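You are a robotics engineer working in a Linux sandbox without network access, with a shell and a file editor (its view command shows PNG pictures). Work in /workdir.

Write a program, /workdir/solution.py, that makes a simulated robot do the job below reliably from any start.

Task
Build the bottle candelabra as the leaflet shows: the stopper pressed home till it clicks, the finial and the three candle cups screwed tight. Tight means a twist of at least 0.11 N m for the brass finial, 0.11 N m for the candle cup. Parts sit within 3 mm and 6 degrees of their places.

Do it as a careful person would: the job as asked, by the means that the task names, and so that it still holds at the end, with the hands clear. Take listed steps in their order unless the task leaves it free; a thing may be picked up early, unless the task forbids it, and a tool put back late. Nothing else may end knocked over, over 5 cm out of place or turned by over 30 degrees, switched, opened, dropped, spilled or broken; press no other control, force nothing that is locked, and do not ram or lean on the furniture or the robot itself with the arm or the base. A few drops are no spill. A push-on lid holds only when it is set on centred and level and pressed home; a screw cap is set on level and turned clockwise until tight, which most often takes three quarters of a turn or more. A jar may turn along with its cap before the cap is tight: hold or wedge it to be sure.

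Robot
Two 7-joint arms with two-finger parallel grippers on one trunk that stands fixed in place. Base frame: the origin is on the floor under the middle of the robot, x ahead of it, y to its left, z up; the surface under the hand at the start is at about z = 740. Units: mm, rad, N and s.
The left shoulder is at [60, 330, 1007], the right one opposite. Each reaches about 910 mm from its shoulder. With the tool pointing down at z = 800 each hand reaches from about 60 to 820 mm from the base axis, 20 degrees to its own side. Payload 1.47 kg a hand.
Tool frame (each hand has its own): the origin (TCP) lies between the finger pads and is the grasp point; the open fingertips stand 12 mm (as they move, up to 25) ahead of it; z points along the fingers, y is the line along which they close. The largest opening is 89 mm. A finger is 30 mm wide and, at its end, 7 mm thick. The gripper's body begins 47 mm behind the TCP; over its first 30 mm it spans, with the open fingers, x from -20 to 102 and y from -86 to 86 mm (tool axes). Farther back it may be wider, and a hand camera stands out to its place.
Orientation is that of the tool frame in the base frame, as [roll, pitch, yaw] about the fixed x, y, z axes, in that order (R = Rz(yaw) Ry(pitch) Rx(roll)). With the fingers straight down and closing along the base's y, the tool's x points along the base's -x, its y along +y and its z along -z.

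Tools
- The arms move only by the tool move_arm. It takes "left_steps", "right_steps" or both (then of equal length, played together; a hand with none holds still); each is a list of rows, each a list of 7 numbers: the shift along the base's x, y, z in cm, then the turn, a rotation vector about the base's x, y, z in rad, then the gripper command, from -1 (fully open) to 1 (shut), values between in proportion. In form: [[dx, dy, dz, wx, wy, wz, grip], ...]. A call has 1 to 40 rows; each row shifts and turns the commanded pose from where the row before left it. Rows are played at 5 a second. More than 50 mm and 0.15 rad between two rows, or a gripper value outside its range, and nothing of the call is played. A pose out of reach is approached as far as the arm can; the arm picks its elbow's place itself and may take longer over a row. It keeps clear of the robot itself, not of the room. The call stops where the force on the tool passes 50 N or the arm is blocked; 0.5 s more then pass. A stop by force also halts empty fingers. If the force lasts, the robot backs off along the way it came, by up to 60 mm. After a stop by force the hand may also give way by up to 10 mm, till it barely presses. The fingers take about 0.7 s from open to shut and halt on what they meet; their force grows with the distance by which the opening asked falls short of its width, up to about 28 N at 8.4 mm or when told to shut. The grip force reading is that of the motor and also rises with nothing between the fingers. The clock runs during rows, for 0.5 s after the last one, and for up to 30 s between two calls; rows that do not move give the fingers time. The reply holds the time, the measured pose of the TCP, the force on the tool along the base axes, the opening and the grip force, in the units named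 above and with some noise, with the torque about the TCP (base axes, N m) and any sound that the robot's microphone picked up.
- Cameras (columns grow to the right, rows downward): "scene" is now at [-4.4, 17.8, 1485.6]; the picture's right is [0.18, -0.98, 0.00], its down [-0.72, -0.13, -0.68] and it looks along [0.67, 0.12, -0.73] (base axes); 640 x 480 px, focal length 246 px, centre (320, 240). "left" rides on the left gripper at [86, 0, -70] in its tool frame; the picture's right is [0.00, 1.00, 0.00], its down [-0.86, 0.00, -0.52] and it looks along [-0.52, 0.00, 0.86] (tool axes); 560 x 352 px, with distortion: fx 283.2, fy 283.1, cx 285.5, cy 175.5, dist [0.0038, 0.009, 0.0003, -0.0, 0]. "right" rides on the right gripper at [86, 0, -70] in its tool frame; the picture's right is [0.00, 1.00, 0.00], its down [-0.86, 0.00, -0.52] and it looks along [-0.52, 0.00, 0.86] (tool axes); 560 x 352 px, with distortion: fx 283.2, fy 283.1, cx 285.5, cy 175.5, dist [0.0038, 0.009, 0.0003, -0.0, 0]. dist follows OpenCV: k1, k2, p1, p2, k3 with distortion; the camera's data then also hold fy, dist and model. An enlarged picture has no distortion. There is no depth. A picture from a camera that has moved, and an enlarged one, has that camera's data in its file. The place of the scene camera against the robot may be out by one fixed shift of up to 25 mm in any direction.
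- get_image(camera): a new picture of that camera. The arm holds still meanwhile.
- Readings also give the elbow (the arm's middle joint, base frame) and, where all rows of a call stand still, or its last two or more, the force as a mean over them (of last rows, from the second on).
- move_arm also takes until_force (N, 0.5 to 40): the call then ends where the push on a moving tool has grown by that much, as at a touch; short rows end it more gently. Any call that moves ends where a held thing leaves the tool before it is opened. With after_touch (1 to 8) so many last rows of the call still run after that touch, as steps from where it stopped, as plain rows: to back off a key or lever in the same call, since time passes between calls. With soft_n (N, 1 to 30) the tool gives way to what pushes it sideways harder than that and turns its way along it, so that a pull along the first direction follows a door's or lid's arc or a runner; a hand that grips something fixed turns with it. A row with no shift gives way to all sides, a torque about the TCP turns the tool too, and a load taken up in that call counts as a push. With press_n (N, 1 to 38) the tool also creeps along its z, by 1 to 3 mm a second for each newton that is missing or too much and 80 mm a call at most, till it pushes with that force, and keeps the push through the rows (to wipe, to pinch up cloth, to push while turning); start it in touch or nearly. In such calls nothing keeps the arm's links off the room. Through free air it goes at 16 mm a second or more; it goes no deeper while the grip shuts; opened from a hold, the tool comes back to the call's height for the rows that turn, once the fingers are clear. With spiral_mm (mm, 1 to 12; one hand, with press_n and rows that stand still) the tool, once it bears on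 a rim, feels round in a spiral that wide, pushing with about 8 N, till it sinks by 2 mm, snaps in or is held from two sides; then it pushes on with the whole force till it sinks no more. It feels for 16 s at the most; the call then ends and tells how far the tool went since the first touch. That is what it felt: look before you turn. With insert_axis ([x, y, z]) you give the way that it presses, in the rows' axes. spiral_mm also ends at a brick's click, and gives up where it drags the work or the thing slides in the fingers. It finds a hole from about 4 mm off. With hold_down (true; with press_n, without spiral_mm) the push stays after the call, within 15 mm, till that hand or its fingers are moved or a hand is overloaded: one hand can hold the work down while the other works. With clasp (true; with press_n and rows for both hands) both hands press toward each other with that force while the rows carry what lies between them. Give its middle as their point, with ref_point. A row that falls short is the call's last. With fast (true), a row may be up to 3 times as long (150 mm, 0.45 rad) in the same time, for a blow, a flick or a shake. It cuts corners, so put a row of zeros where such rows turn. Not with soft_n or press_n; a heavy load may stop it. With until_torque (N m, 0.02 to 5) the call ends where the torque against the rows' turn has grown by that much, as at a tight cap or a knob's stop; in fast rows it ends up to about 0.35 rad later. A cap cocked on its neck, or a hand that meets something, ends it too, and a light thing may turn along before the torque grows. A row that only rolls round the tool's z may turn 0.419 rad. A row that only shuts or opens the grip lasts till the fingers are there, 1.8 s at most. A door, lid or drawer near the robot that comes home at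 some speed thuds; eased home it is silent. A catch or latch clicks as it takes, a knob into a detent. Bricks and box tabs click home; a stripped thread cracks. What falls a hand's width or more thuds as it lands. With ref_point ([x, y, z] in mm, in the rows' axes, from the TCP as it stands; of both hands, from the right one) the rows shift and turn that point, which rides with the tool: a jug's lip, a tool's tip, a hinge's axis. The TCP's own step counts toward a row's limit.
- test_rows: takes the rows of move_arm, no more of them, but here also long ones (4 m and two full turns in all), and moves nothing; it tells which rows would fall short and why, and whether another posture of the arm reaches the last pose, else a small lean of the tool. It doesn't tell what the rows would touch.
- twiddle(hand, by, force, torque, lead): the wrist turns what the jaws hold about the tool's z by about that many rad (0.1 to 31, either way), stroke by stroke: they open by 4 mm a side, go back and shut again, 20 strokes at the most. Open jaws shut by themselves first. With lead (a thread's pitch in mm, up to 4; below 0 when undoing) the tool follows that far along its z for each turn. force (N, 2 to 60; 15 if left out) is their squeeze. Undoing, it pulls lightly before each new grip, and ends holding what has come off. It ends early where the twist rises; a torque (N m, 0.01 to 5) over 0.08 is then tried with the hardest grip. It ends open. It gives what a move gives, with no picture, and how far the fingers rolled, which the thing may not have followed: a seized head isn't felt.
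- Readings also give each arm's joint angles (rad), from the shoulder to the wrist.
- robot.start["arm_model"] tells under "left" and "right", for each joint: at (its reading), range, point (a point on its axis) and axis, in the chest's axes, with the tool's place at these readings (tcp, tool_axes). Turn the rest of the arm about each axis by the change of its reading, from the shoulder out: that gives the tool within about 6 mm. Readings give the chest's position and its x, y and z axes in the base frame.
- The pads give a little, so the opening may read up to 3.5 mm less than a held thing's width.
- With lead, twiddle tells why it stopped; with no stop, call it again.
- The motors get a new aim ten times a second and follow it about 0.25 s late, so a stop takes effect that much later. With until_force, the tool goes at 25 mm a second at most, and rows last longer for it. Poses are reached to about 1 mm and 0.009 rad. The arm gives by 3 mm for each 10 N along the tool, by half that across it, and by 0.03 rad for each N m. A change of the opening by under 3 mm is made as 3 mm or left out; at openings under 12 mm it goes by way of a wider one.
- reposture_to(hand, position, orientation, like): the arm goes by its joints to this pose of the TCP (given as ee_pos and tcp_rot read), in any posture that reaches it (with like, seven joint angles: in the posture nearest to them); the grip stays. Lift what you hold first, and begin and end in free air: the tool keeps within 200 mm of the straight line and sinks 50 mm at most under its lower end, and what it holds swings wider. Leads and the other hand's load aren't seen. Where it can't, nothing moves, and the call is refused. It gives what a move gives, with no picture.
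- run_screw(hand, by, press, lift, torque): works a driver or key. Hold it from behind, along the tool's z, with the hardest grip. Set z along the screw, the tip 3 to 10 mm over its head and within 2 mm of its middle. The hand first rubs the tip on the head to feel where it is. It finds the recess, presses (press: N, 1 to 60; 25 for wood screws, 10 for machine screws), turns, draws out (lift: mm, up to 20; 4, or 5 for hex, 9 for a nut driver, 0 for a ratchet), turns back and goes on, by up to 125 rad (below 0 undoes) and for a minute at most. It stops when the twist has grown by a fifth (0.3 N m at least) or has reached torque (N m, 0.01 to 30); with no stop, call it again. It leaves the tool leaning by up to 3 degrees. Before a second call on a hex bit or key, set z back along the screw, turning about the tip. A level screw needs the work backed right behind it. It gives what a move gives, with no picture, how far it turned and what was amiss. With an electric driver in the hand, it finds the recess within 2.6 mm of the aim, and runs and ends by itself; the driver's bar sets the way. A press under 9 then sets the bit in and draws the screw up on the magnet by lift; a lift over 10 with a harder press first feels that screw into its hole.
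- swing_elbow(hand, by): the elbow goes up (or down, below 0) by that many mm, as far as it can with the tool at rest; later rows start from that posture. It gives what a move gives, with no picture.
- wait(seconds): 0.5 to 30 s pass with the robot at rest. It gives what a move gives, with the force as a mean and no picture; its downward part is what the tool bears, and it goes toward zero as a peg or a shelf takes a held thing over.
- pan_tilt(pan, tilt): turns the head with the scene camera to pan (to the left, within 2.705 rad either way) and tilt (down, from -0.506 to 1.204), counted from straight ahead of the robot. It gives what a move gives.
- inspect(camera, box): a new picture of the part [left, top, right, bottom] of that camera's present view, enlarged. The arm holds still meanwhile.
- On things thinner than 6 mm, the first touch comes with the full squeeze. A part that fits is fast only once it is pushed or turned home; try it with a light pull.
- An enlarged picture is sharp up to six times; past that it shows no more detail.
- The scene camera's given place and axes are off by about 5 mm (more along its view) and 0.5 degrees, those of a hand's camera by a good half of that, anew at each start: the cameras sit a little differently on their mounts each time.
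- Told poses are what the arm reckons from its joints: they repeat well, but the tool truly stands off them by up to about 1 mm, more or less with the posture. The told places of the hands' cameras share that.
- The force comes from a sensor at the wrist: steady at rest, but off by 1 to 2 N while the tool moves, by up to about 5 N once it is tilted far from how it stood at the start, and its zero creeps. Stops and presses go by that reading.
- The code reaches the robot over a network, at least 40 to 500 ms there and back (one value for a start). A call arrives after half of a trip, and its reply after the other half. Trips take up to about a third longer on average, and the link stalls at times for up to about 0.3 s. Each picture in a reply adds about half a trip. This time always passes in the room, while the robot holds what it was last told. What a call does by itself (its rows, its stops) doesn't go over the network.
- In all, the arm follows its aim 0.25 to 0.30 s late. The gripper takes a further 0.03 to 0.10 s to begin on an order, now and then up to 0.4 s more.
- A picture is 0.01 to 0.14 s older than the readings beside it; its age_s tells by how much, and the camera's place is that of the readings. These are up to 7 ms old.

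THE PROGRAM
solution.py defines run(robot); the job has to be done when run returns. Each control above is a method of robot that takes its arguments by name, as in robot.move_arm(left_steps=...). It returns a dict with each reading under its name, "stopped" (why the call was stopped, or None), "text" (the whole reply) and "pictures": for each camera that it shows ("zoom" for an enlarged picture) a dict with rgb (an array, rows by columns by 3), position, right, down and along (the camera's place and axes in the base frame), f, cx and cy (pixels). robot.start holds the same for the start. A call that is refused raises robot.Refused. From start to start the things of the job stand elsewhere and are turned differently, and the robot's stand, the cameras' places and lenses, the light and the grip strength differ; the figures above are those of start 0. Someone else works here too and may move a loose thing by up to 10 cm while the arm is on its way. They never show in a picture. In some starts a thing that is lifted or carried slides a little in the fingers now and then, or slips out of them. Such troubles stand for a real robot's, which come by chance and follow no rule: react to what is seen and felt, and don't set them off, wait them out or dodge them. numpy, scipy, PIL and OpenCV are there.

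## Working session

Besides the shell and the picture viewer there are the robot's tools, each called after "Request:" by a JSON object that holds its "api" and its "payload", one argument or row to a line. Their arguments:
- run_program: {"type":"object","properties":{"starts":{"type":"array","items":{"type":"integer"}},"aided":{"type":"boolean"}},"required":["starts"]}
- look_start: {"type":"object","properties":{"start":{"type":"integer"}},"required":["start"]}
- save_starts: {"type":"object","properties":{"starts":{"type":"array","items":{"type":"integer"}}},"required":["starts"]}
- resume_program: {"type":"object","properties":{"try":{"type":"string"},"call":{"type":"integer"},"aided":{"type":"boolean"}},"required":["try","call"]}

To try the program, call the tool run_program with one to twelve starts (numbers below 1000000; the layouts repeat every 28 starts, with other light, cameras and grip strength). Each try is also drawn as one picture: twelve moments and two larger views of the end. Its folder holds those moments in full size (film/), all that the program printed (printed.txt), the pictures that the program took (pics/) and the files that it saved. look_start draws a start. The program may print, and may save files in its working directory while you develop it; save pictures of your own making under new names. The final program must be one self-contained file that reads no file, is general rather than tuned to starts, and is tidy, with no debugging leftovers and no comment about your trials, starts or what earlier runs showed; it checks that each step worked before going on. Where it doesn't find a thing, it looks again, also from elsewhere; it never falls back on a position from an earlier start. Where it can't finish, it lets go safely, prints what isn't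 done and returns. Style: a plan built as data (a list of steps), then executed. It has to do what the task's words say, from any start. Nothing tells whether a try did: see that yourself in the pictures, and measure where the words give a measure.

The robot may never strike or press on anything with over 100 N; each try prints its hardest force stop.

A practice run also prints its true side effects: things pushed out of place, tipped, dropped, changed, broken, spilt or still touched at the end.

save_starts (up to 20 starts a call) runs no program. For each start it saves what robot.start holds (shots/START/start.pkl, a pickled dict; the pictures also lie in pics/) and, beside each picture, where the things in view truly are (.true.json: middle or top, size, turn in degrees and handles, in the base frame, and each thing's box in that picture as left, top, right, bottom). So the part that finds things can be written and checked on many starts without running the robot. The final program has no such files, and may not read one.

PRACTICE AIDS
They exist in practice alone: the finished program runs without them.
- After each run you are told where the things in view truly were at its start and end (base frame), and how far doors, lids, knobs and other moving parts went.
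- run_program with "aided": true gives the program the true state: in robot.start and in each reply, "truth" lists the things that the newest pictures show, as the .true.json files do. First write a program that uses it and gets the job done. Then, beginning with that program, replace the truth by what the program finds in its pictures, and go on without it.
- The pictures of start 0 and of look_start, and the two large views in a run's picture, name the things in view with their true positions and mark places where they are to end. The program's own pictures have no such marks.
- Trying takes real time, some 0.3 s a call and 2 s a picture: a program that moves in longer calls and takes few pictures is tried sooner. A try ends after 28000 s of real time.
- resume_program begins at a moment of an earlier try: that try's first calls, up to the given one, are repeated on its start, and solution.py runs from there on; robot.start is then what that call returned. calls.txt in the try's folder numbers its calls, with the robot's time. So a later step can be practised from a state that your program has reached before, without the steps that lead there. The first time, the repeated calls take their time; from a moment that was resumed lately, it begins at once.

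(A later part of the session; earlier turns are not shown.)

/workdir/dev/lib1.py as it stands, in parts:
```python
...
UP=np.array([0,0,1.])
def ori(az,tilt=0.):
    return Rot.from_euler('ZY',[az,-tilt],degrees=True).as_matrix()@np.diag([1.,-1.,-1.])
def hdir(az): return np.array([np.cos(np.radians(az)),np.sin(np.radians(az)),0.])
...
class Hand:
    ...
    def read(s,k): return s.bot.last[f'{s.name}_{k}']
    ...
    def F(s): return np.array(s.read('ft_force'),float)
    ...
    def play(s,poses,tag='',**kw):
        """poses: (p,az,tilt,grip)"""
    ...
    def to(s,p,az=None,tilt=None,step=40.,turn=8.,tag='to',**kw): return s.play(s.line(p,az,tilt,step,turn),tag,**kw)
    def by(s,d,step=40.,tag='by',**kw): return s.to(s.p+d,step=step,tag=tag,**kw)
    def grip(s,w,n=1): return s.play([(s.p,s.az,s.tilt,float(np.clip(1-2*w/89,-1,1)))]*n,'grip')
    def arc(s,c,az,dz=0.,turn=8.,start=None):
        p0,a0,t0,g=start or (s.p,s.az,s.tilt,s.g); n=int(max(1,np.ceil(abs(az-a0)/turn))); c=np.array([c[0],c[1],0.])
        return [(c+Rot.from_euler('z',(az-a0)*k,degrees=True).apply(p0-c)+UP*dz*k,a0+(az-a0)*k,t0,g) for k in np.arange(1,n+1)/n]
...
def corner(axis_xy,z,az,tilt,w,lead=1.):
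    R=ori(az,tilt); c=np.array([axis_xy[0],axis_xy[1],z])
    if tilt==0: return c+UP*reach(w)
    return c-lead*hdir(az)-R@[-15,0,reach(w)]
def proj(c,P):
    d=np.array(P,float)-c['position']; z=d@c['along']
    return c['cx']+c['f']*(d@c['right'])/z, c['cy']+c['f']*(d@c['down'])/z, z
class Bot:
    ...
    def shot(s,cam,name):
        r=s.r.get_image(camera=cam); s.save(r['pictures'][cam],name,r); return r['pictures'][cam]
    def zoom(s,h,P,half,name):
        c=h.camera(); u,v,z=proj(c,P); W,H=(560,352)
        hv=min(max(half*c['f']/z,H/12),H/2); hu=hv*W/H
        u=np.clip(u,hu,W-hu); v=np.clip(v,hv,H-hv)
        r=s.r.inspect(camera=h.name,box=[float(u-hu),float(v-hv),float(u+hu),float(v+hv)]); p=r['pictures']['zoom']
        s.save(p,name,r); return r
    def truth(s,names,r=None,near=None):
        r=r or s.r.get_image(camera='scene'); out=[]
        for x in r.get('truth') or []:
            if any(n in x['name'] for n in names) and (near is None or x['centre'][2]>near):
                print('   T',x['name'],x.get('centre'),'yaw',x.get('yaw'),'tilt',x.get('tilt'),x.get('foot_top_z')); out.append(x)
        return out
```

View /workdir/pics/m1.png

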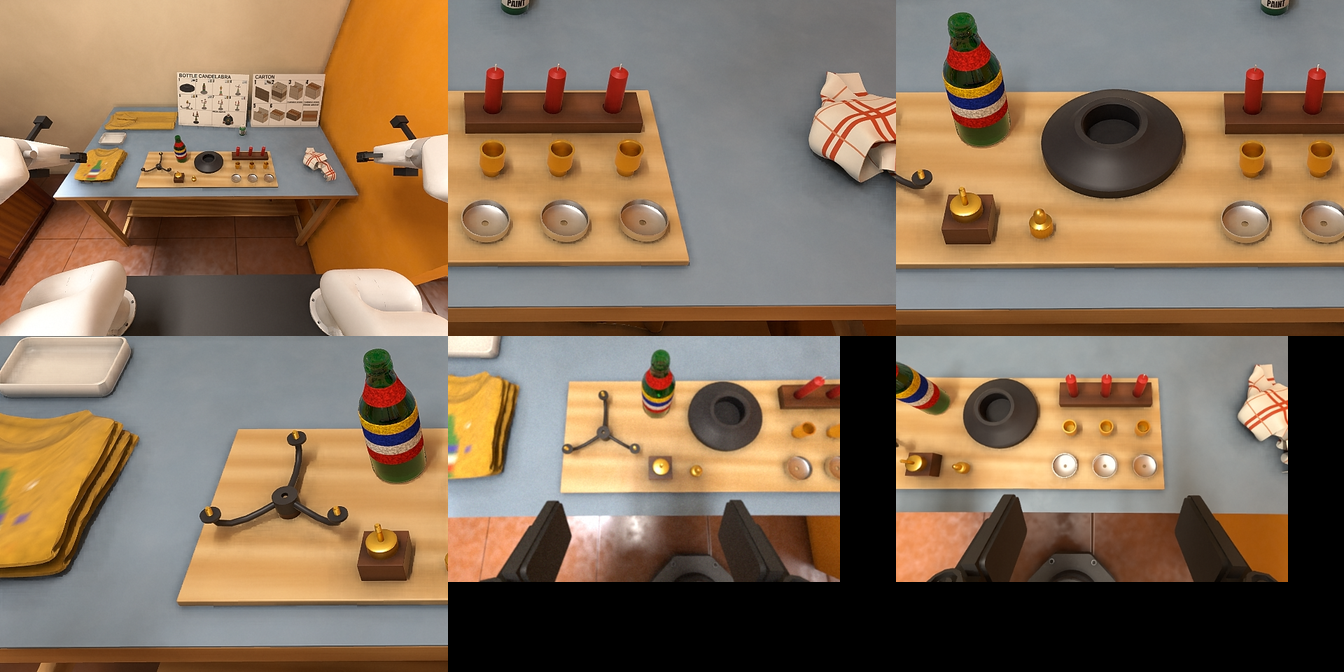

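View /workdir/pics/m2.png

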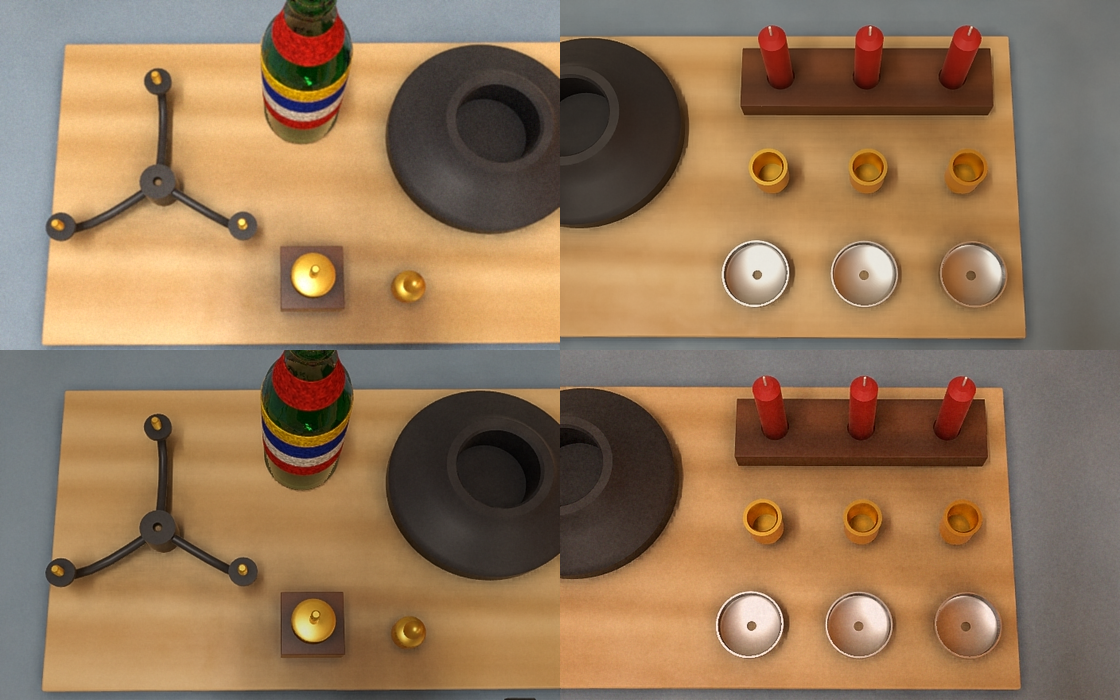

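```bash
cd /workdir; cat > dev/e14.py <<'EOF'
class Log:
    def __init__(s,b): s.b=b; s.prev={}; s.held=None
    def things(s,fresh=False):
        r=s.b.r.get_image(camera='scene') if fresh else s.b.last
        return r.get('truth') or []
def run(robot):
    b=Bot(robot); L,R=b.L,b.R
    def T(fresh=True):
        r=robot.get_image(camera='scene') if fresh else b.last
        return r.get('truth') or []
    def find(name,near=None,ts=None):
        c=[x for x in (ts or T()) if name in x['name']]
        if not c: print('   not seen',name); return None
        if near is not None: c.sort(key=lambda x:np.linalg.norm(np.array(x['centre'])[:len(near)]-near))
        return c[0]
    held={}
    say0=Hand.say
    def say(s,tag=''):
        say0(s,tag)
        if s.name in held:
            x=find(held[s.name],s.pos,b.last.get('truth') or [{'name':''}])
            if x: print('      H',x['name'],x['centre'],'d',np.array(x['centre'])-s.pos,'yaw',x.get('yaw'),'tilt',x.get('tilt'),x.get('foot_top_z'))
    Hand.say=say
    def ref(x):
        c=np.array(x['centre'][:2])
        if 'bracket' in x['name']: c=c-18*hdir(x['yaw']+90)[:2]
        return c
    def look(h,name,P,half,tag):
        r=b.zoom(h,P,half,tag); x=find(name,np.array(P[:2]),r.get('truth') or [{'name':''}]) or find(name,np.array(P[:2]))
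        print('   look',tag,x and (x['centre'],x.get('yaw'),x.get('tilt')))
        return x
    def pick(h,name,x,tcp,w,half,tag,up=60,zc=770):
        """tcp(xy,x)->(p,az,tilt)"""
        h.g=1-2*w/89
        for k in range(4):
            c=ref(x); p,az,t=tcp(c,x)
            h.to([p[0],p[1],max(p[2]+up,h.p[2])],az,t); h.to(p+UP*up)
            x=look(h,name,[*c,zc],half,f'{tag}_pre{k}')
            if np.linalg.norm(ref(x)-c)>2: print('   MOVED',ref(x)-c); h.by(UP*60); continue
            h.to(p+UP*12); h.to(p,step=5)
            x2=find(name,c,b.last.get('truth') or [{'name':''}])
            if x2 and np.linalg.norm(ref(x2)-c)>2: print('   MOVED LATE',ref(x2)-c); h.by(UP*120); x=x2; continue
            off=h.pos-[*c,x['foot_top_z'][0]]
            held[h.name]=name
            h.grip(0); b.zoom(h,[*c,zc],half,f'{tag}_grip'); h.by(UP*25,step=10)
            return off
    def put(h,name,c,z,off,tag,half,zt,up=25):
        h.to([*(c+off[:2]),max(h.p[2],z+off[2]+up)]); h.to([*(c+off[:2]),z+off[2]+up])
        r=b.zoom(h,[*c,zt+up*.6],half,tag+'_hover')
        x=find(name,np.array([*c,z+up]),r.get('truth') or [{'name':''}])
        if x is None or h.read('width')<3: raise SystemExit
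        new=h.pos-[*ref(x),x['foot_top_z'][0]]; print('   off',off,'->',new,'tilt',x.get('tilt'))
        if np.linalg.norm(new-off)>1.5: off=new
        h.to([*(c+off[:2]),z+off[2]+4],step=10)
        return off
    def free(h,w,up=50):
        held.pop(h.name,None); h.grip(w); h.by(UP*up,step=20)
    def state(tag):
        ts=T(); print('  STATE',tag,[(x['name'].split()[-1],x['centre'],x.get('tilt')) for x in ts if x['name'] not in('work board','tea towel')])
    L.to([420,480,1050],0,42); R.to([420,-480,1050],0,42)
    b.last=robot.pan_tilt(pan=0.,tilt=.84)
    ts=T(); by=lambda n:sorted([x for x in ts if n in x['name']],key=lambda x:-x['centre'][1])
    foot=by('foot')[0]; c=ref(foot)
    try:
        # calibration views
        for h,views in ((L,[(30,30),(-60,30),(-60,0),(-150,0),(30,0)]),(R,[(30,42),(70,42),(-10,42),(30,20)])):
            for k,(az,t) in enumerate(views):
                Q=ori(az,t); p=np.array([*c,775])-260*(Q@[-.6,0,.8] if False else Q@[-.42,0,.907])-Q@[86,0,-70]
                if k==0: h.to([p[0]-100,p[1]+(150 if h is L else -150),1050],az,t)
                h.to(p,az,t); b.zoom(h,[*c,770],90,f'cal_{h.name}{k}')
            h.to([500,330 if h is L else -330,1020],-60 if h is L else 30,0 if h is L else 42)
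        top=lambda z:(lambda c,x:(np.array([*c,z]),-60,0))
        off=pick(L,'bottle',by('bottle')[0],top(905),60,80,'bottle',up=50,zc=850)
        L.by(UP*25); c=ref(find('foot'))
        off=put(L,'bottle',c,790-4,off,'bottle',70,775,up=8)
        L.to([*(c+off[:2]),759+off[2]],step=4); free(L,60,50); state('bottle')
        off=pick(L,'stopper',by('stopper')[0],top(799),55,35,'stopper',zc=785)
        L.by(UP*170); x=find('bottle'); c=ref(x)
        off=put(L,'stopper',c,909,off,'stopper',35,909,up=15)
        L.to([*(c+off[:2]),887+off[2]],step=3)
        for k in range(9):
            L.by(-UP*3,step=1.5)
            if 'snap' in b.last['text'] or L.F[2]>32: break
        L.to(L.pos+UP*1,step=4); free(L,55,50); state('stopper')
        def br(c,x):
            a=x['yaw']+90+120; return np.array([*(c+32*hdir(a)[:2]),779]),a-180,0
        L.to([600,250,990])
        off=pick(L,'bracket',by('bracket')[0],br,40,80,'bracket',zc=775)
        L.by(UP*180); c=ref(find('stopper'))
        off=put(L,'bracket',c,943,off,'bracket',40,935,up=12)
        L.to([*(c+off[:2]),920+off[2]],step=3); free(L,40,45); state('bracket')
        L.to([560,150,990])
        off=pick(L,'finial',by('finial')[0],top(775.5),50,30,'finial',zc=765)
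        L.by(UP*190); c=ref(find('stopper'))
        off=put(L,'finial',c,943,off,'finial',30,943,up=14)
        L.to([*(c+off[:2]),941.5+off[2]],step=1.5)
        held.pop('left')
        L.play(L.arc(c,-180,-.33,turn=20),'stroke')
        R.g=-1; R.to([480,0,1000],10,60); R.to([560,70,860],0,70)
        R.to(np.array([*c,825])-ori(0,70)[:,2]*3,0,70,step=20); R.grip(0)
        for k in range(9):
            L.grip(30); L.play(L.arc(c,120,0,turn=23.5),'back'); L.by(-UP*.85); L.grip(0)
            if not L.play(L.arc(c,-180,0,turn=15),'stroke',until_torque=.06): break
        if L.az<-120: L.grip(30); L.play(L.arc(c,0,0,turn=23.5),'back'); L.grip(0)
        for k in range(10):
            L.play(L.arc(c,L.az-4,0,turn=2),'tight')
            if L.read('torque')[2]>.18: break
        free(L,40,40); R.grip(89); R.to([560,70,860],0,70,step=20); R.to([480,-50,1000],20,42)
        L.to([500,330,1020],-60,0); state('finial')
        def studs():
            x=find('bracket'); c=ref(x); a=x['yaw']+90
            return [c+72*hdir(a+k)[:2] for k in (0,120,240)]
        cg=lambda z,w:(lambda c,x:(corner(c,z,30,42,w),30,42))
        def observe(P):
            Q=ori(-60,90); L.to(np.array(P)-340*(Q@[-.517,0,.856])-Q@[86,0,-70],-60,90)
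        for k,x in enumerate(by('pan')):
            off=pick(R,'pan',x,cg(750.5,48),70,35,f'pan{k}',up=50,zc=755)
            R.to([*R.p[:2],1030]); s=studs()[k]; observe([*s,960])
            R.to([*(s+off[:2]-35*hdir(30)[:2]),958+off[2]+15]); b.zoom(R,[*s,958],45,f'pan{k}_aside')
            off=put(R,'pan',s,958,off,f'pan{k}',30,958,up=8); b.zoom(L,[*s,960],30,f'pan{k}_obs')
            R.to([*(s+off[:2]),950+off[2]],step=2); free(R,62,50); b.zoom(R,[*s,958],35,f'pan{k}_done'); R.to([600,-100,1040])
        state('pans')
        L.g=-1; L.to([520,290,1000],-60,70); c=ref(find('bottle'))
        L.to([*(c-125*hdir(-60)[:2]),860],-60,70); L.to(np.array([*c,825])-ori(-60,70)[:,2]*3,step=20); L.grip(0)
        for k,x in enumerate(by('cup')):
            off=pick(R,'cup',x,cg(763,25),50,30,f'cup{k}',up=50,zc=775)
            R.to([*R.p[:2],1030]); s=studs()[k]
            R.to([*(s+off[:2]-30*hdir(30)[:2]),958+off[2]+10]); b.zoom(R,[*s,965],40,f'cup{k}_aside')
            off=put(R,'cup',s,958,off,f'cup{k}',30,975,up=8)
            R.play(R.arc(s,70)); R.to([*R.p[:2],955+off[2]],step=1.5)
            for j in range(3):
                if R.F[2]>1.2: break
                R.by(-UP*1.)
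            for j in range(30):
                R.play(R.arc(s,-10,-80/360),'stroke'); t1=R.read('torque')[2]
                R.grip(38); t0=R.read('torque')[2]; print('   twist',j,round(t1-t0,2))
                if t1-t0>.13: break
                R.play(R.arc(s,70),'back'); R.grip(0)
            free(R,45,50); R.to([*R.p[:2],1060],30); b.zoom(R,[*s,980],35,f'cup{k}_done'); R.to([600,-100,1050])
        state('cups')
        L.grip(89); L.to([*(c-125*hdir(-60)[:2]),860],step=20); L.to([520,290,1000],-60,70)
        for k,x in enumerate(by('candle')[0:] if False else by('red candle')):
            off=pick(R,'red candle',x,cg(784,19),45,40,f'can{k}',up=70,zc=800)
            R.to([*R.p[:2],1075]); s=studs()[k]; x=find('cup',np.array([*s,970])); s=ref(x); zt=x['foot_top_z'][1]; observe([*s,990])
            R.to([*(s+off[:2]-30*hdir(30)[:2]),zt+off[2]+10]); b.zoom(R,[*s,zt],40,f'can{k}_aside')
            off=put(R,'red candle',s,zt,off,f'can{k}',30,zt+50,up=8); b.zoom(L,[*s,zt+5],35,f'can{k}_obs')
            R.to([*(s+off[:2]),zt-20+off[2]],step=3); free(R,40,60); R.to([600,-100,1120])
    except SystemExit:
        print('LOST'); state('lost'); b.shot('scene','lost')
    state('end')
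    print('done')
    for k in range(12): print('.')
EOF
cat dev/lib1.py dev/e14.py > solution.py; python -c "import ast;ast.parse(open('solution.py').read())"
```

```text
(no output)
```

Request:
{"api": "run_program", "payload": {
  "starts": [2,3,4,5],
  "aided": true
}}

```text
start 2: the program crashed; ended at 12 s after 4 calls; force stops 0; side effects: none; picture: runs/018_start2/film.png
truly, at the start (base frame, mm): small banded bottle middle [710.0, 210.0, 824.0], turned 0.0 degrees; three-armed bracket middle [663.0, 315.0, 775.0], turned -90.0 degrees; drip pan middle [575.0, -65.0, 754.0], turned 0.0 degrees; short red candle middle [725.0, -80.0, 784.0], turned 0.0 degrees; drip pan middle [575.0, -143.0, 754.0], turned 0.0 degrees; short red candle middle [725.0, -145.0, 784.0], turned 0.0 degrees; drip pan middle [575.0, -221.0, 754.0], turned 0.0 degrees; short red candle middle [725.0, -210.0, 784.0], turned 0.0 degrees; brass stopper middle [575.0, 205.0, 779.0], turned 0.0 degrees; brass finial middle [570.0, 135.0, 765.0], turned 0.0 degrees; candle cup middle [647.0, -75.0, 765.0], turned 0.0 degrees; candle cup middle [647.0, -145.0, 765.0], turned 0.0 degrees; candle cup middle [647.0, -215.0, 765.0], turned 0.0 degrees; work board middle [650.0, 70.0, 756.0], turned -90.0 degrees; iron foot middle [685.0, 70.0, 766.0], turned -90.0 degrees
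truly, at the end (base frame, mm): small banded bottle middle [710.0, 210.0, 824.0], turned 0.0 degrees; three-armed bracket middle [663.0, 315.0, 775.0], turned -90.0 degrees; drip pan middle [575.0, -65.0, 754.0], turned 0.0 degrees; short red candle middle [725.0, -80.0, 784.0], turned 0.0 degrees; drip pan middle [575.0, -143.0, 754.0], turned 0.0 degrees; short red candle middle [725.0, -145.0, 784.0], turned 0.0 degrees; drip pan middle [575.0, -221.0, 754.0], turned 0.0 degrees; short red candle middle [725.0, -210.0, 784.0], turned 0.0 degrees; brass stopper middle [575.0, 205.0, 779.0], turned 0.0 degrees; brass finial middle [570.0, 135.0, 765.0], turned 0.0 degrees; candle cup middle [647.0, -75.0, 765.0], turned 0.0 degrees; candle cup middle [647.0, -145.0, 765.0], turned 0.0 degrees; candle cup middle [647.0, -215.0, 765.0], turned 0.0 degrees; tea towel middle [677.0, -489.0, 761.0], its own corners [[565.0, -495.0, 741.0], [656.0, -537.0, 741.0], [805.0, -512.0, 741.0], [662.0, -516.0, 799.0]], 20% lying open; folded yellow t-shirt middle [668.0, 608.0, 771.0], turned -89.0 degrees; folded yellow t-shirt middle [679.0, 601.0, 750.0], turned -91.0 degrees
[5.5] to l p=[ 418.2  479.2 1049.3] e=[-1.8 -0.8 -0.7] az=-0.1 t=41.9 F=[-0.4  0.2 -0.1] T=[-0.04, -0.02, -0.01] w=88.8 gf=0.0  
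[10.9] to r p=[ 420.6 -481.1 1049.9] e=[ 0.6 -1.1 -0.1] az=-0.2 t=42.0 F=[ 0.1  0.2 -0.3] T=[-0.03, -0.03, -0.01] w=88.8 gf=0.1  
Traceback (most recent call last):
  File "solution.py", line 153, in run
    foot=by('foot')[0]; c=ref(foot)
         ~~~~~~~~~~^^^
IndexError: list index out of range

start 3: the program crashed; ended at 12 s after 4 calls; force stops 0; side effects: none; picture: runs/018_start3/film.png
truly, at the start (base frame, mm): small banded bottle middle [710.0, 210.0, 824.0], turned 0.0 degrees; three-armed bracket middle [663.0, 315.0, 775.0], turned -90.0 degrees; drip pan middle [575.0, -65.0, 754.0], turned 0.0 degrees; short red candle middle [725.0, -80.0, 784.0], turned 0.0 degrees; drip pan middle [575.0, -143.0, 754.0], turned 0.0 degrees; short red candle middle [725.0, -145.0, 784.0], turned 0.0 degrees; drip pan middle [575.0, -221.0, 754.0], turned 0.0 degrees; short red candle middle [725.0, -210.0, 784.0], turned 0.0 degrees; brass stopper middle [575.0, 205.0, 779.0], turned 0.0 degrees; brass finial middle [570.0, 135.0, 765.0], turned 0.0 degrees; candle cup middle [647.0, -75.0, 765.0], turned 0.0 degrees; candle cup middle [647.0, -145.0, 765.0], turned 0.0 degrees; candle cup middle [647.0, -215.0, 765.0], turned 0.0 degrees; work board middle [650.0, 70.0, 756.0], turned -90.0 degrees; iron foot middle [685.0, 70.0, 766.0], turned -90.0 degrees
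truly, at the end (base frame, mm): small banded bottle middle [710.0, 210.0, 824.0], turned 0.0 degrees; three-armed bracket middle [663.0, 315.0, 775.0], turned -90.0 degrees; drip pan middle [575.0, -65.0, 754.0], turned 0.0 degrees; short red candle middle [725.0, -80.0, 784.0], turned 0.0 degrees; drip pan middle [575.0, -143.0, 754.0], turned 0.0 degrees; short red candle middle [725.0, -145.0, 784.0], turned 0.0 degrees; drip pan middle [575.0, -221.0, 754.0], turned 0.0 degrees; short red candle middle [725.0, -210.0, 784.0], turned 0.0 degrees; brass stopper middle [575.0, 205.0, 779.0], turned 0.0 degrees; brass finial middle [570.0, 135.0, 765.0], turned 0.0 degrees; candle cup middle [647.0, -75.0, 765.0], turned 0.0 degrees; candle cup middle [647.0, -145.0, 765.0], turned 0.0 degrees; candle cup middle [647.0, -215.0, 765.0], turned 0.0 degrees; tea towel middle [677.0, -489.0, 761.0], its own corners [[565.0, -495.0, 741.0], [656.0, -537.0, 741.0], [805.0, -512.0, 741.0], [662.0, -516.0, 799.0]], 20% lying open; folded yellow t-shirt middle [668.0, 608.0, 771.0], turned -89.0 degrees; folded yellow t-shirt middle [679.0, 601.0, 750.0], turned -91.0 degrees
[5.5] to l p=[ 419.7  480.7 1050.2] e=[-0.3  0.7  0.2] az=-0.1 t=42.2 F=[ 0.9 -0.3 -0.1] T=[0.02, 0.09, 0.04] w=88.9 gf=0.0  
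[10.9] to r p=[ 418.8 -480.  1050.6] e=[-1.2  0.   0.6] az=0.3 t=42.0 F=[ 0.   0.7 -0.1] T=[-0.06, -0.01, -0.02] w=88.9 gf=0.0  
Traceback (most recent call last):
  File "solution.py", line 153, in run
    foot=by('foot')[0]; c=ref(foot)
         ~~~~~~~~~~^^^
IndexError: list index out of range

start 4: the program crashed; ended at 12 s after 4 calls; force stops 0; side effects: none; picture: runs/018_start4/film.png
truly, at the start (base frame, mm): small banded bottle middle [710.0, 210.0, 824.0], turned 0.0 degrees; three-armed bracket middle [663.0, 315.0, 775.0], turned -90.0 degrees; drip pan middle [575.0, -65.0, 754.0], turned 0.0 degrees; short red candle middle [725.0, -80.0, 784.0], turned 0.0 degrees; drip pan middle [575.0, -143.0, 754.0], turned 0.0 degrees; short red candle middle [725.0, -145.0, 784.0], turned 0.0 degrees; drip pan middle [575.0, -221.0, 754.0], turned 0.0 degrees; short red candle middle [725.0, -210.0, 784.0], turned 0.0 degrees; brass stopper middle [575.0, 205.0, 779.0], turned 0.0 degrees; brass finial middle [570.0, 135.0, 765.0], turned 0.0 degrees; candle cup middle [647.0, -75.0, 765.0], turned 0.0 degrees; candle cup middle [647.0, -145.0, 765.0], turned 0.0 degrees; candle cup middle [647.0, -215.0, 765.0], turned 0.0 degrees; work board middle [650.0, 70.0, 756.0], turned -90.0 degrees; iron foot middle [685.0, 70.0, 766.0], turned -90.0 degrees
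truly, at the end (base frame, mm): small banded bottle middle [710.0, 210.0, 824.0], turned 0.0 degrees; three-armed bracket middle [663.0, 315.0, 775.0], turned -90.0 degrees; drip pan middle [575.0, -65.0, 754.0], turned 0.0 degrees; short red candle middle [725.0, -80.0, 784.0], turned 0.0 degrees; drip pan middle [575.0, -143.0, 754.0], turned 0.0 degrees; short red candle middle [725.0, -145.0, 784.0], turned 0.0 degrees; drip pan middle [575.0, -221.0, 754.0], turned 0.0 degrees; short red candle middle [725.0, -210.0, 784.0], turned 0.0 degrees; brass stopper middle [575.0, 205.0, 779.0], turned 0.0 degrees; brass finial middle [570.0, 135.0, 765.0], turned 0.0 degrees; candle cup middle [647.0, -75.0, 765.0], turned 0.0 degrees; candle cup middle [647.0, -145.0, 765.0], turned 0.0 degrees; candle cup middle [647.0, -215.0, 765.0], turned 0.0 degrees; tea towel middle [677.0, -489.0, 761.0], its own corners [[565.0, -495.0, 741.0], [656.0, -537.0, 741.0], [805.0, -512.0, 741.0], [662.0, -516.0, 799.0]], 20% lying open; folded yellow t-shirt middle [668.0, 608.0, 771.0], turned -89.0 degrees; folded yellow t-shirt middle [679.0, 601.0, 750.0], turned -91.0 degrees
[5.5] to l p=[ 420.5  480.6 1049.7] e=[ 0.5  0.6 -0.3] az=-0.2 t=41.9 F=[-1.5 -2.   1.1] T=[0.21, -0.05, 0.2] w=88.8 gf=0.0  
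[10.8] to r p=[ 418.8 -479.6 1049.2] e=[-1.2  0.4 -0.8] az=-0.1 t=41.9 F=[-0.4  0.2 -0.1] T=[-0.03, -0.05, 0.0] w=88.8 gf=0.1  
Traceback (most recent call last):
  File "solution.py", line 153, in run
    foot=by('foot')[0]; c=ref(foot)
         ~~~~~~~~~~^^^
IndexError: list index out of range

start 5: the program crashed; ended at 12 s after 4 calls; force stops 0; side effects: none; picture: runs/018_start5/film.png
truly, at the start (base frame, mm): small banded bottle middle [710.0, 210.0, 824.0], turned 0.0 degrees; three-armed bracket middle [663.0, 315.0, 775.0], turned -90.0 degrees; drip pan middle [575.0, -65.0, 754.0], turned 0.0 degrees; short red candle middle [725.0, -80.0, 784.0], turned 0.0 degrees; drip pan middle [575.0, -143.0, 754.0], turned 0.0 degrees; short red candle middle [725.0, -145.0, 784.0], turned 0.0 degrees; drip pan middle [575.0, -221.0, 754.0], turned 0.0 degrees; short red candle middle [725.0, -210.0, 784.0], turned 0.0 degrees; brass stopper middle [575.0, 205.0, 779.0], turned 0.0 degrees; brass finial middle [570.0, 135.0, 765.0], turned 0.0 degrees; candle cup middle [647.0, -75.0, 765.0], turned 0.0 degrees; candle cup middle [647.0, -145.0, 765.0], turned 0.0 degrees; candle cup middle [647.0, -215.0, 765.0], turned 0.0 degrees; work board middle [650.0, 70.0, 756.0], turned -90.0 degrees; iron foot middle [685.0, 70.0, 766.0], turned -90.0 degrees
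truly, at the end (base frame, mm): small banded bottle middle [710.0, 210.0, 824.0], turned 0.0 degrees; three-armed bracket middle [663.0, 315.0, 775.0], turned -90.0 degrees; drip pan middle [575.0, -65.0, 754.0], turned 0.0 degrees; short red candle middle [725.0, -80.0, 784.0], turned 0.0 degrees; drip pan middle [575.0, -143.0, 754.0], turned 0.0 degrees; short red candle middle [725.0, -145.0, 784.0], turned 0.0 degrees; drip pan middle [575.0, -221.0, 754.0], turned 0.0 degrees; short red candle middle [725.0, -210.0, 784.0], turned 0.0 degrees; brass stopper middle [575.0, 205.0, 779.0], turned 0.0 degrees; brass finial middle [570.0, 135.0, 765.0], turned 0.0 degrees; candle cup middle [647.0, -75.0, 765.0], turned 0.0 degrees; candle cup middle [647.0, -145.0, 765.0], turned 0.0 degrees; candle cup middle [647.0, -215.0, 765.0], turned 0.0 degrees; tea towel middle [677.0, -489.0, 761.0], its own corners [[565.0, -495.0, 741.0], [656.0, -537.0, 741.0], [805.0, -512.0, 741.0], [662.0, -516.0, 799.0]], 20% lying open; folded yellow t-shirt middle [668.0, 608.0, 771.0], turned -89.0 degrees; folded yellow t-shirt middle [679.0, 601.0, 750.0], turned -91.0 degrees
[5.5] to l p=[ 420.1  480.5 1050.6] e=[0.1 0.5 0.6] az=0.0 t=42.0 F=[ 1.   0.6 -1.6] T=[-0.04, -0.08, -0.01] w=88.8 gf=0.1  
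[10.9] to r p=[ 418.8 -478.7 1049.2] e=[-1.2  1.3 -0.8] az=-0.1 t=41.9 F=[0.1 0.  0.2] T=[0.01, 0.02, 0.01] w=88.8 gf=0.1  
Traceback (most recent call last):
  File "solution.py", line 153, in run
    foot=by('foot')[0]; c=ref(foot)
         ~~~~~~~~~~^^^
IndexError: list index out of range
```

```bash
cd /workdir; python - <<'EOF'
s=open('dev/e14.py').read()
s=s[s.index('def run(robot):'):]
s=s.replace("r=robot.get_image(camera='scene') if fresh else b.last","r=robot.inspect(camera='scene',box=box) if fresh else b.last")
s=s.replace("    ts=T(); by=","    sc=robot.get_image(camera='scene')['pictures']['scene']; u,v,z=proj(sc,[650,70,830]); hu=345*sc['f']/z; box=[float(u-hu),float(v-hu*.75),float(u+hu),float(v+hu*.75)]\n    ts=T(); by=")
s=s.replace("if x['name'] not in('work board','tea towel')","if 'board' not in x['name'] and 'towel' not in x['name'] and 'shirt' not in x['name']")
open('dev/e14.py','w').write(s)
EOF
cat dev/lib1.py dev/e14.py > solution.py; grep -c t-shirt runs/017_start2/printed.txt; python - <<'EOF'
import pickle
for n in ('scene','sz1','l1'):
    d=pickle.load(open(f'/workdir/runs/017_start2/{n}.pkl','rb')); print(n,[x['name'] for x in d['truth']], [x['name'] for x in d['state'].get('truth',[])])
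EOF
```

```text
0
scene ['small banded bottle', 'three-armed bracket', 'drip pan', 'short red candle', 'drip pan', 'short red candle', 'drip pan', 'short red candle', 'brass stopper', 'brass finial', 'candle cup', 'candle cup', 'candle cup', 'tea towel', 'folded yellow t-shirt', 'folded yellow t-shirt'] ['small banded bottle', 'three-armed bracket', 'drip pan', 'short red candle', 'drip pan', 'short red candle', 'drip pan', 'short red candle', 'brass stopper', 'brass finial', 'candle cup', 'candle cup', 'candle cup', 'tea towel', 'folded yellow t-shirt', 'folded yellow t-shirt']
sz1 ['small banded bottle', 'three-armed bracket', 'drip pan', 'short red candle', 'drip pan', 'short red candle', 'drip pan', 'short red candle', 'brass stopper', 'brass finial', 'candle cup', 'candle cup', 'candle cup', 'tea towel', 'folded yellow t-shirt', 'folded yellow t-shirt'] ['small banded bottle', 'three-armed bracket', 'drip pan', 'short red candle', 'drip pan', 'short red candle', 'drip pan', 'short red candle', 'brass stopper', 'brass finial', 'candle cup', 'candle cup', 'candle cup', 'tea towel', 'folded yellow t-shirt', 'folded yellow t-shirt']
l1 ['small banded bottle', 'three-armed bracket', 'drip pan', 'short red candle', 'drip pan', 'short red candle', 'drip pan', 'short red candle', 'brass stopper', 'brass finial', 'candle cup', 'candle cup', 'candle cup', 'iron foot', 'work board'] ['small banded bottle', 'three-armed bracket', 'drip pan', 'short red candle', 'drip pan', 'short red candle', 'drip pan', 'short red candle', 'brass stopper', 'brass finial', 'candle cup', 'candle cup', 'candle cup', 'iron foot', 'work board']
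```

```bash
cd /workdir; python - <<'EOF'
s=open('dev/e14.py').read()
s=s.replace("r=robot.inspect(camera='scene',box=box) if fresh else b.last","r=b.last")
a=s.index("    sc=robot.get_image(camera='scene')"); e=s.index("    ts=T(); by=")
s=s[:a]+"    R.to([500,-130,1030],0,42); robot.get_image(camera='right'); R.to([420,-330,1050])\n"+s[e:]
s=s.replace("    b.last=robot.pan_tilt(pan=0.,tilt=.84)\n","    b.last=robot.pan_tilt(pan=0.,tilt=.84)\n").replace("R.to([420,-480,1050],0,42)","R.to([450,-230,1050],0,42)")
open('dev/e14.py','w').write(s)
EOF
cat dev/lib1.py dev/e14.py > solution.py
```

```text
(no output)
```

Request:
{"api": "run_program", "payload": {
  "starts": [2,3,4,5],
  "aided": true
}}

```text
start 2: the program crashed; ended at 16 s after 6 calls; force stops 0; side effects: none; picture: runs/019_start2/film.png
truly, at the start (base frame, mm): small banded bottle middle [710.0, 210.0, 824.0], turned 0.0 degrees; three-armed bracket middle [663.0, 315.0, 775.0], turned -90.0 degrees; drip pan middle [575.0, -65.0, 754.0], turned 0.0 degrees; short red candle middle [725.0, -80.0, 784.0], turned 0.0 degrees; drip pan middle [575.0, -143.0, 754.0], turned 0.0 degrees; short red candle middle [725.0, -145.0, 784.0], turned 0.0 degrees; drip pan middle [575.0, -221.0, 754.0], turned 0.0 degrees; short red candle middle [725.0, -210.0, 784.0], turned 0.0 degrees; brass stopper middle [575.0, 205.0, 779.0], turned 0.0 degrees; brass finial middle [570.0, 135.0, 765.0], turned 0.0 degrees; candle cup middle [647.0, -75.0, 765.0], turned 0.0 degrees; candle cup middle [647.0, -145.0, 765.0], turned 0.0 degrees; candle cup middle [647.0, -215.0, 765.0], turned 0.0 degrees; work board middle [650.0, 70.0, 756.0], turned -90.0 degrees; iron foot middle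 [685.0, 70.0, 766.0], turned -90.0 degrees
truly, at the end (base frame, mm): small banded bottle middle [710.0, 210.0, 824.0], turned 0.0 degrees; three-armed bracket middle [663.0, 315.0, 775.0], turned -90.0 degrees; drip pan middle [575.0, -65.0, 754.0], turned 0.0 degrees; short red candle middle [725.0, -80.0, 784.0], turned 0.0 degrees; drip pan middle [575.0, -143.0, 754.0], turned 0.0 degrees; short red candle middle [725.0, -145.0, 784.0], turned 0.0 degrees; drip pan middle [575.0, -221.0, 754.0], turned 0.0 degrees; short red candle middle [725.0, -210.0, 784.0], turned 0.0 degrees; brass stopper middle [575.0, 205.0, 779.0], turned 0.0 degrees; brass finial middle [570.0, 135.0, 765.0], turned 0.0 degrees; candle cup middle [647.0, -75.0, 765.0], turned 0.0 degrees; candle cup middle [647.0, -145.0, 765.0], turned 0.0 degrees; candle cup middle [647.0, -215.0, 765.0], turned 0.0 degrees; folded yellow t-shirt middle [668.0, 608.0, 771.0], turned -89.0 degrees; folded yellow t-shirt middle [679.0, 601.0, 750.0], turned -91.0 degrees; tea towel middle [677.0, -489.0, 761.0], its own corners [[565.0, -495.0, 741.0], [656.0, -537.0, 741.0], [805.0, -512.0, 741.0], [662.0, -516.0, 799.0]], 20% lying open
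[5.5] to l p=[ 418.   479.4 1049.5] e=[-2.  -0.6 -0.5] az=0.1 t=42.2 F=[-0.4  0.2 -0.4] T=[-0.05, -0.03, -0.02] w=88.8 gf=0.0  
[10.9] to r p=[ 449.9 -231.  1050.4] e=[-0.1 -1.   0.4] az=-0.1 t=41.9 F=[ 0.3  0.  -0.5] T=[-0.01, -0.03, 0.01] w=88.8 gf=0.1  
[14.1] to r p=[ 499.4 -131.4 1030.3] e=[-0.6 -1.4  0.3] az=-0.1 t=41.9 F=[0. 0. 0.] T=[-0.01, -0.01, 0.01] w=88.8 gf=0.0  
[16.1] to r p=[ 419.2 -331.1 1049.6] e=[-0.8 -1.1 -0.4] az=-0.1 t=41.9 F=[ 0.1  0.1 -0.3] T=[-0.02, -0.03, 0.0] w=88.8 gf=0.1  
Traceback (most recent call last):
  File "solution.py", line 149, in run
    foot=by('foot')[0]; c=ref(foot)
         ~~~~~~~~~~^^^
IndexError: list index out of range

start 3: the program crashed; ended at 15 s after 6 calls; force stops 0; side effects: none; picture: runs/019_start3/film.png
truly, at the start (base frame, mm): small banded bottle middle [710.0, 210.0, 824.0], turned 0.0 degrees; three-armed bracket middle [663.0, 315.0, 775.0], turned -90.0 degrees; drip pan middle [575.0, -65.0, 754.0], turned 0.0 degrees; short red candle middle [725.0, -80.0, 784.0], turned 0.0 degrees; drip pan middle [575.0, -143.0, 754.0], turned 0.0 degrees; short red candle middle [725.0, -145.0, 784.0], turned 0.0 degrees; drip pan middle [575.0, -221.0, 754.0], turned 0.0 degrees; short red candle middle [725.0, -210.0, 784.0], turned 0.0 degrees; brass stopper middle [575.0, 205.0, 779.0], turned 0.0 degrees; brass finial middle [570.0, 135.0, 765.0], turned 0.0 degrees; candle cup middle [647.0, -75.0, 765.0], turned 0.0 degrees; candle cup middle [647.0, -145.0, 765.0], turned 0.0 degrees; candle cup middle [647.0, -215.0, 765.0], turned 0.0 degrees; work board middle [650.0, 70.0, 756.0], turned -90.0 degrees; iron foot middle [685.0, 70.0, 766.0], turned -90.0 degrees
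truly, at the end (base frame, mm): small banded bottle middle [710.0, 210.0, 824.0], turned 0.0 degrees; three-armed bracket middle [663.0, 315.0, 775.0], turned -90.0 degrees; drip pan middle [575.0, -65.0, 754.0], turned 0.0 degrees; short red candle middle [725.0, -80.0, 784.0], turned 0.0 degrees; drip pan middle [575.0, -143.0, 754.0], turned 0.0 degrees; short red candle middle [725.0, -145.0, 784.0], turned 0.0 degrees; drip pan middle [575.0, -221.0, 754.0], turned 0.0 degrees; short red candle middle [725.0, -210.0, 784.0], turned 0.0 degrees; brass stopper middle [575.0, 205.0, 779.0], turned 0.0 degrees; brass finial middle [570.0, 135.0, 765.0], turned 0.0 degrees; candle cup middle [647.0, -75.0, 765.0], turned 0.0 degrees; candle cup middle [647.0, -145.0, 765.0], turned 0.0 degrees; candle cup middle [647.0, -215.0, 765.0], turned 0.0 degrees; folded yellow t-shirt middle [668.0, 608.0, 771.0], turned -89.0 degrees; folded yellow t-shirt middle [679.0, 601.0, 750.0], turned -91.0 degrees; tea towel middle [677.0, -489.0, 761.0], its own corners [[565.0, -495.0, 741.0], [656.0, -537.0, 741.0], [805.0, -512.0, 741.0], [662.0, -516.0, 799.0]], 20% lying open
[5.4] to l p=[ 420.2  480.4 1050.2] e=[0.2 0.4 0.2] az=-0.1 t=42.1 F=[ 0.7 -0.4  0. ] T=[0.01, 0.1, 0.04] w=88.9 gf=0.0  
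[10.8] to r p=[ 450.2 -230.6 1050.9] e=[ 0.2 -0.6  0.9] az=-0.0 t=41.9 F=[ 0.  -0.2  0.5] T=[0.01, 0.03, 0.06] w=88.9 gf=0.0  
[13.2] to r p=[ 500.5 -130.2 1030.5] e=[ 0.5 -0.2  0.5] az=0.0 t=41.8 F=[ 0.  -0.4  0.5] T=[0.05, 0.04, 0.09] w=88.9 gf=0.1  
[15.1] to r p=[ 420.5 -330.4 1049.4] e=[ 0.5 -0.4 -0.6] az=0.2 t=41.9 F=[-0.1 -0.1  0.4] T=[-0.01, 0.03, 0.04] w=88.9 gf=0.1  
Traceback (most recent call last):
  File "solution.py", line 149, in run
    foot=by('foot')[0]; c=ref(foot)
         ~~~~~~~~~~^^^
IndexError: list index out of range

start 4: the program crashed; ended at 15 s after 6 calls; force stops 0; side effects: none; picture: runs/019_start4/film.png
truly, at the start (base frame, mm): small banded bottle middle [710.0, 210.0, 824.0], turned 0.0 degrees; three-armed bracket middle [663.0, 315.0, 775.0], turned -90.0 degrees; drip pan middle [575.0, -65.0, 754.0], turned 0.0 degrees; short red candle middle [725.0, -80.0, 784.0], turned 0.0 degrees; drip pan middle [575.0, -143.0, 754.0], turned 0.0 degrees; short red candle middle [725.0, -145.0, 784.0], turned 0.0 degrees; drip pan middle [575.0, -221.0, 754.0], turned 0.0 degrees; short red candle middle [725.0, -210.0, 784.0], turned 0.0 degrees; brass stopper middle [575.0, 205.0, 779.0], turned 0.0 degrees; brass finial middle [570.0, 135.0, 765.0], turned 0.0 degrees; candle cup middle [647.0, -75.0, 765.0], turned 0.0 degrees; candle cup middle [647.0, -145.0, 765.0], turned 0.0 degrees; candle cup middle [647.0, -215.0, 765.0], turned 0.0 degrees; work board middle [650.0, 70.0, 756.0], turned -90.0 degrees; iron foot middle [685.0, 70.0, 766.0], turned -90.0 degrees
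truly, at the end (base frame, mm): small banded bottle middle [710.0, 210.0, 824.0], turned 0.0 degrees; three-armed bracket middle [663.0, 315.0, 775.0], turned -90.0 degrees; drip pan middle [575.0, -65.0, 754.0], turned 0.0 degrees; short red candle middle [725.0, -80.0, 784.0], turned 0.0 degrees; drip pan middle [575.0, -143.0, 754.0], turned 0.0 degrees; short red candle middle [725.0, -145.0, 784.0], turned 0.0 degrees; drip pan middle [575.0, -221.0, 754.0], turned 0.0 degrees; short red candle middle [725.0, -210.0, 784.0], turned 0.0 degrees; brass stopper middle [575.0, 205.0, 779.0], turned 0.0 degrees; brass finial middle [570.0, 135.0, 765.0], turned 0.0 degrees; candle cup middle [647.0, -75.0, 765.0], turned 0.0 degrees; candle cup middle [647.0, -145.0, 765.0], turned 0.0 degrees; candle cup middle [647.0, -215.0, 765.0], turned 0.0 degrees; folded yellow t-shirt middle [668.0, 608.0, 771.0], turned -89.0 degrees; folded yellow t-shirt middle [679.0, 601.0, 750.0], turned -91.0 degrees; tea towel middle [677.0, -489.0, 761.0], its own corners [[565.0, -495.0, 741.0], [656.0, -537.0, 741.0], [805.0, -512.0, 741.0], [662.0, -516.0, 799.0]], 20% lying open
[5.7] to l p=[ 420.6  480.9 1050.3] e=[0.6 0.9 0.3] az=-0.1 t=42.1 F=[-1.7 -1.9  1.4] T=[0.21, -0.05, 0.19] w=88.8 gf=0.0  
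[11.1] to r p=[ 450.1 -230.5 1049.8] e=[ 0.1 -0.5 -0.2] az=-0.3 t=42.1 F=[ 0.   0.7 -0.3] T=[-0.1, -0.04, -0.04] w=88.8 gf=0.1  
[13.4] to r p=[ 500.3 -129.7 1029.4] e=[ 0.3  0.3 -0.6] az=-0.2 t=42.0 F=[-0.2  0.3  0.6] T=[-0.06, 0.04, -0.02] w=88.8 gf=0.1  
[15.4] to r p=[ 420.7 -329.5 1049. ] e=[ 0.7  0.5 -1. ] az=-0.1 t=42.1 F=[-0.1  0.   0. ] T=[-0.01, -0.01, 0.03] w=88.8 gf=0.0  
Traceback (most recent call last):
  File "solution.py", line 149, in run
    foot=by('foot')[0]; c=ref(foot)
         ~~~~~~~~~~^^^
IndexError: list index out of range

start 5: the program crashed; ended at 15 s after 6 calls; force stops 0; side effects: none; picture: runs/019_start5/film.png
truly, at the start (base frame, mm): small banded bottle middle [710.0, 210.0, 824.0], turned 0.0 degrees; three-armed bracket middle [663.0, 315.0, 775.0], turned -90.0 degrees; drip pan middle [575.0, -65.0, 754.0], turned 0.0 degrees; short red candle middle [725.0, -80.0, 784.0], turned 0.0 degrees; drip pan middle [575.0, -143.0, 754.0], turned 0.0 degrees; short red candle middle [725.0, -145.0, 784.0], turned 0.0 degrees; drip pan middle [575.0, -221.0, 754.0], turned 0.0 degrees; short red candle middle [725.0, -210.0, 784.0], turned 0.0 degrees; brass stopper middle [575.0, 205.0, 779.0], turned 0.0 degrees; brass finial middle [570.0, 135.0, 765.0], turned 0.0 degrees; candle cup middle [647.0, -75.0, 765.0], turned 0.0 degrees; candle cup middle [647.0, -145.0, 765.0], turned 0.0 degrees; candle cup middle [647.0, -215.0, 765.0], turned 0.0 degrees; work board middle [650.0, 70.0, 756.0], turned -90.0 degrees; iron foot middle [685.0, 70.0, 766.0], turned -90.0 degrees
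truly, at the end (base frame, mm): small banded bottle middle [710.0, 210.0, 824.0], turned 0.0 degrees; three-armed bracket middle [663.0, 315.0, 775.0], turned -90.0 degrees; drip pan middle [575.0, -65.0, 754.0], turned 0.0 degrees; short red candle middle [725.0, -80.0, 784.0], turned 0.0 degrees; drip pan middle [575.0, -143.0, 754.0], turned 0.0 degrees; short red candle middle [725.0, -145.0, 784.0], turned 0.0 degrees; drip pan middle [575.0, -221.0, 754.0], turned 0.0 degrees; short red candle middle [725.0, -210.0, 784.0], turned 0.0 degrees; brass stopper middle [575.0, 205.0, 779.0], turned 0.0 degrees; brass finial middle [570.0, 135.0, 765.0], turned 0.0 degrees; candle cup middle [647.0, -75.0, 765.0], turned 0.0 degrees; candle cup middle [647.0, -145.0, 765.0], turned 0.0 degrees; candle cup middle [647.0, -215.0, 765.0], turned 0.0 degrees; folded yellow t-shirt middle [668.0, 608.0, 771.0], turned -89.0 degrees; folded yellow t-shirt middle [679.0, 601.0, 750.0], turned -91.0 degrees; tea towel middle [677.0, -489.0, 761.0], its own corners [[565.0, -495.0, 741.0], [656.0, -537.0, 741.0], [805.0, -512.0, 741.0], [662.0, -516.0, 799.0]], 20% lying open
[5.5] to l p=[ 420.1  479.8 1051. ] e=[ 0.1 -0.2  1. ] az=-0.1 t=42.0 F=[ 1.1  0.5 -1.6] T=[-0.02, -0.06, 0.01] w=88.8 gf=0.1  
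[11.0] to r p=[ 450.3 -229.9 1049.1] e=[ 0.3  0.1 -0.9] az=-0.0 t=42.1 F=[ 0.  -0.1  0.5] T=[0.01, 0.03, 0.0] w=88.8 gf=0.1  
[13.4] to r p=[ 501.1 -128.6 1028.7] e=[ 1.1  1.4 -1.3] az=-0.1 t=41.8 F=[0.1 0.3 0.1] T=[-0.02, -0.01, -0.03] w=88.8 gf=0.1  
[15.3] to r p=[ 420.7 -329.5 1048.5] e=[ 0.7  0.5 -1.5] az=0.2 t=42.0 F=[-0.1  0.   0.1] T=[0.0, -0.01, -0.01] w=88.8 gf=0.1  
Traceback (most recent call last):
  File "solution.py", line 149, in run
    foot=by('foot')[0]; c=ref(foot)
         ~~~~~~~~~~^^^
IndexError: list index out of range
```

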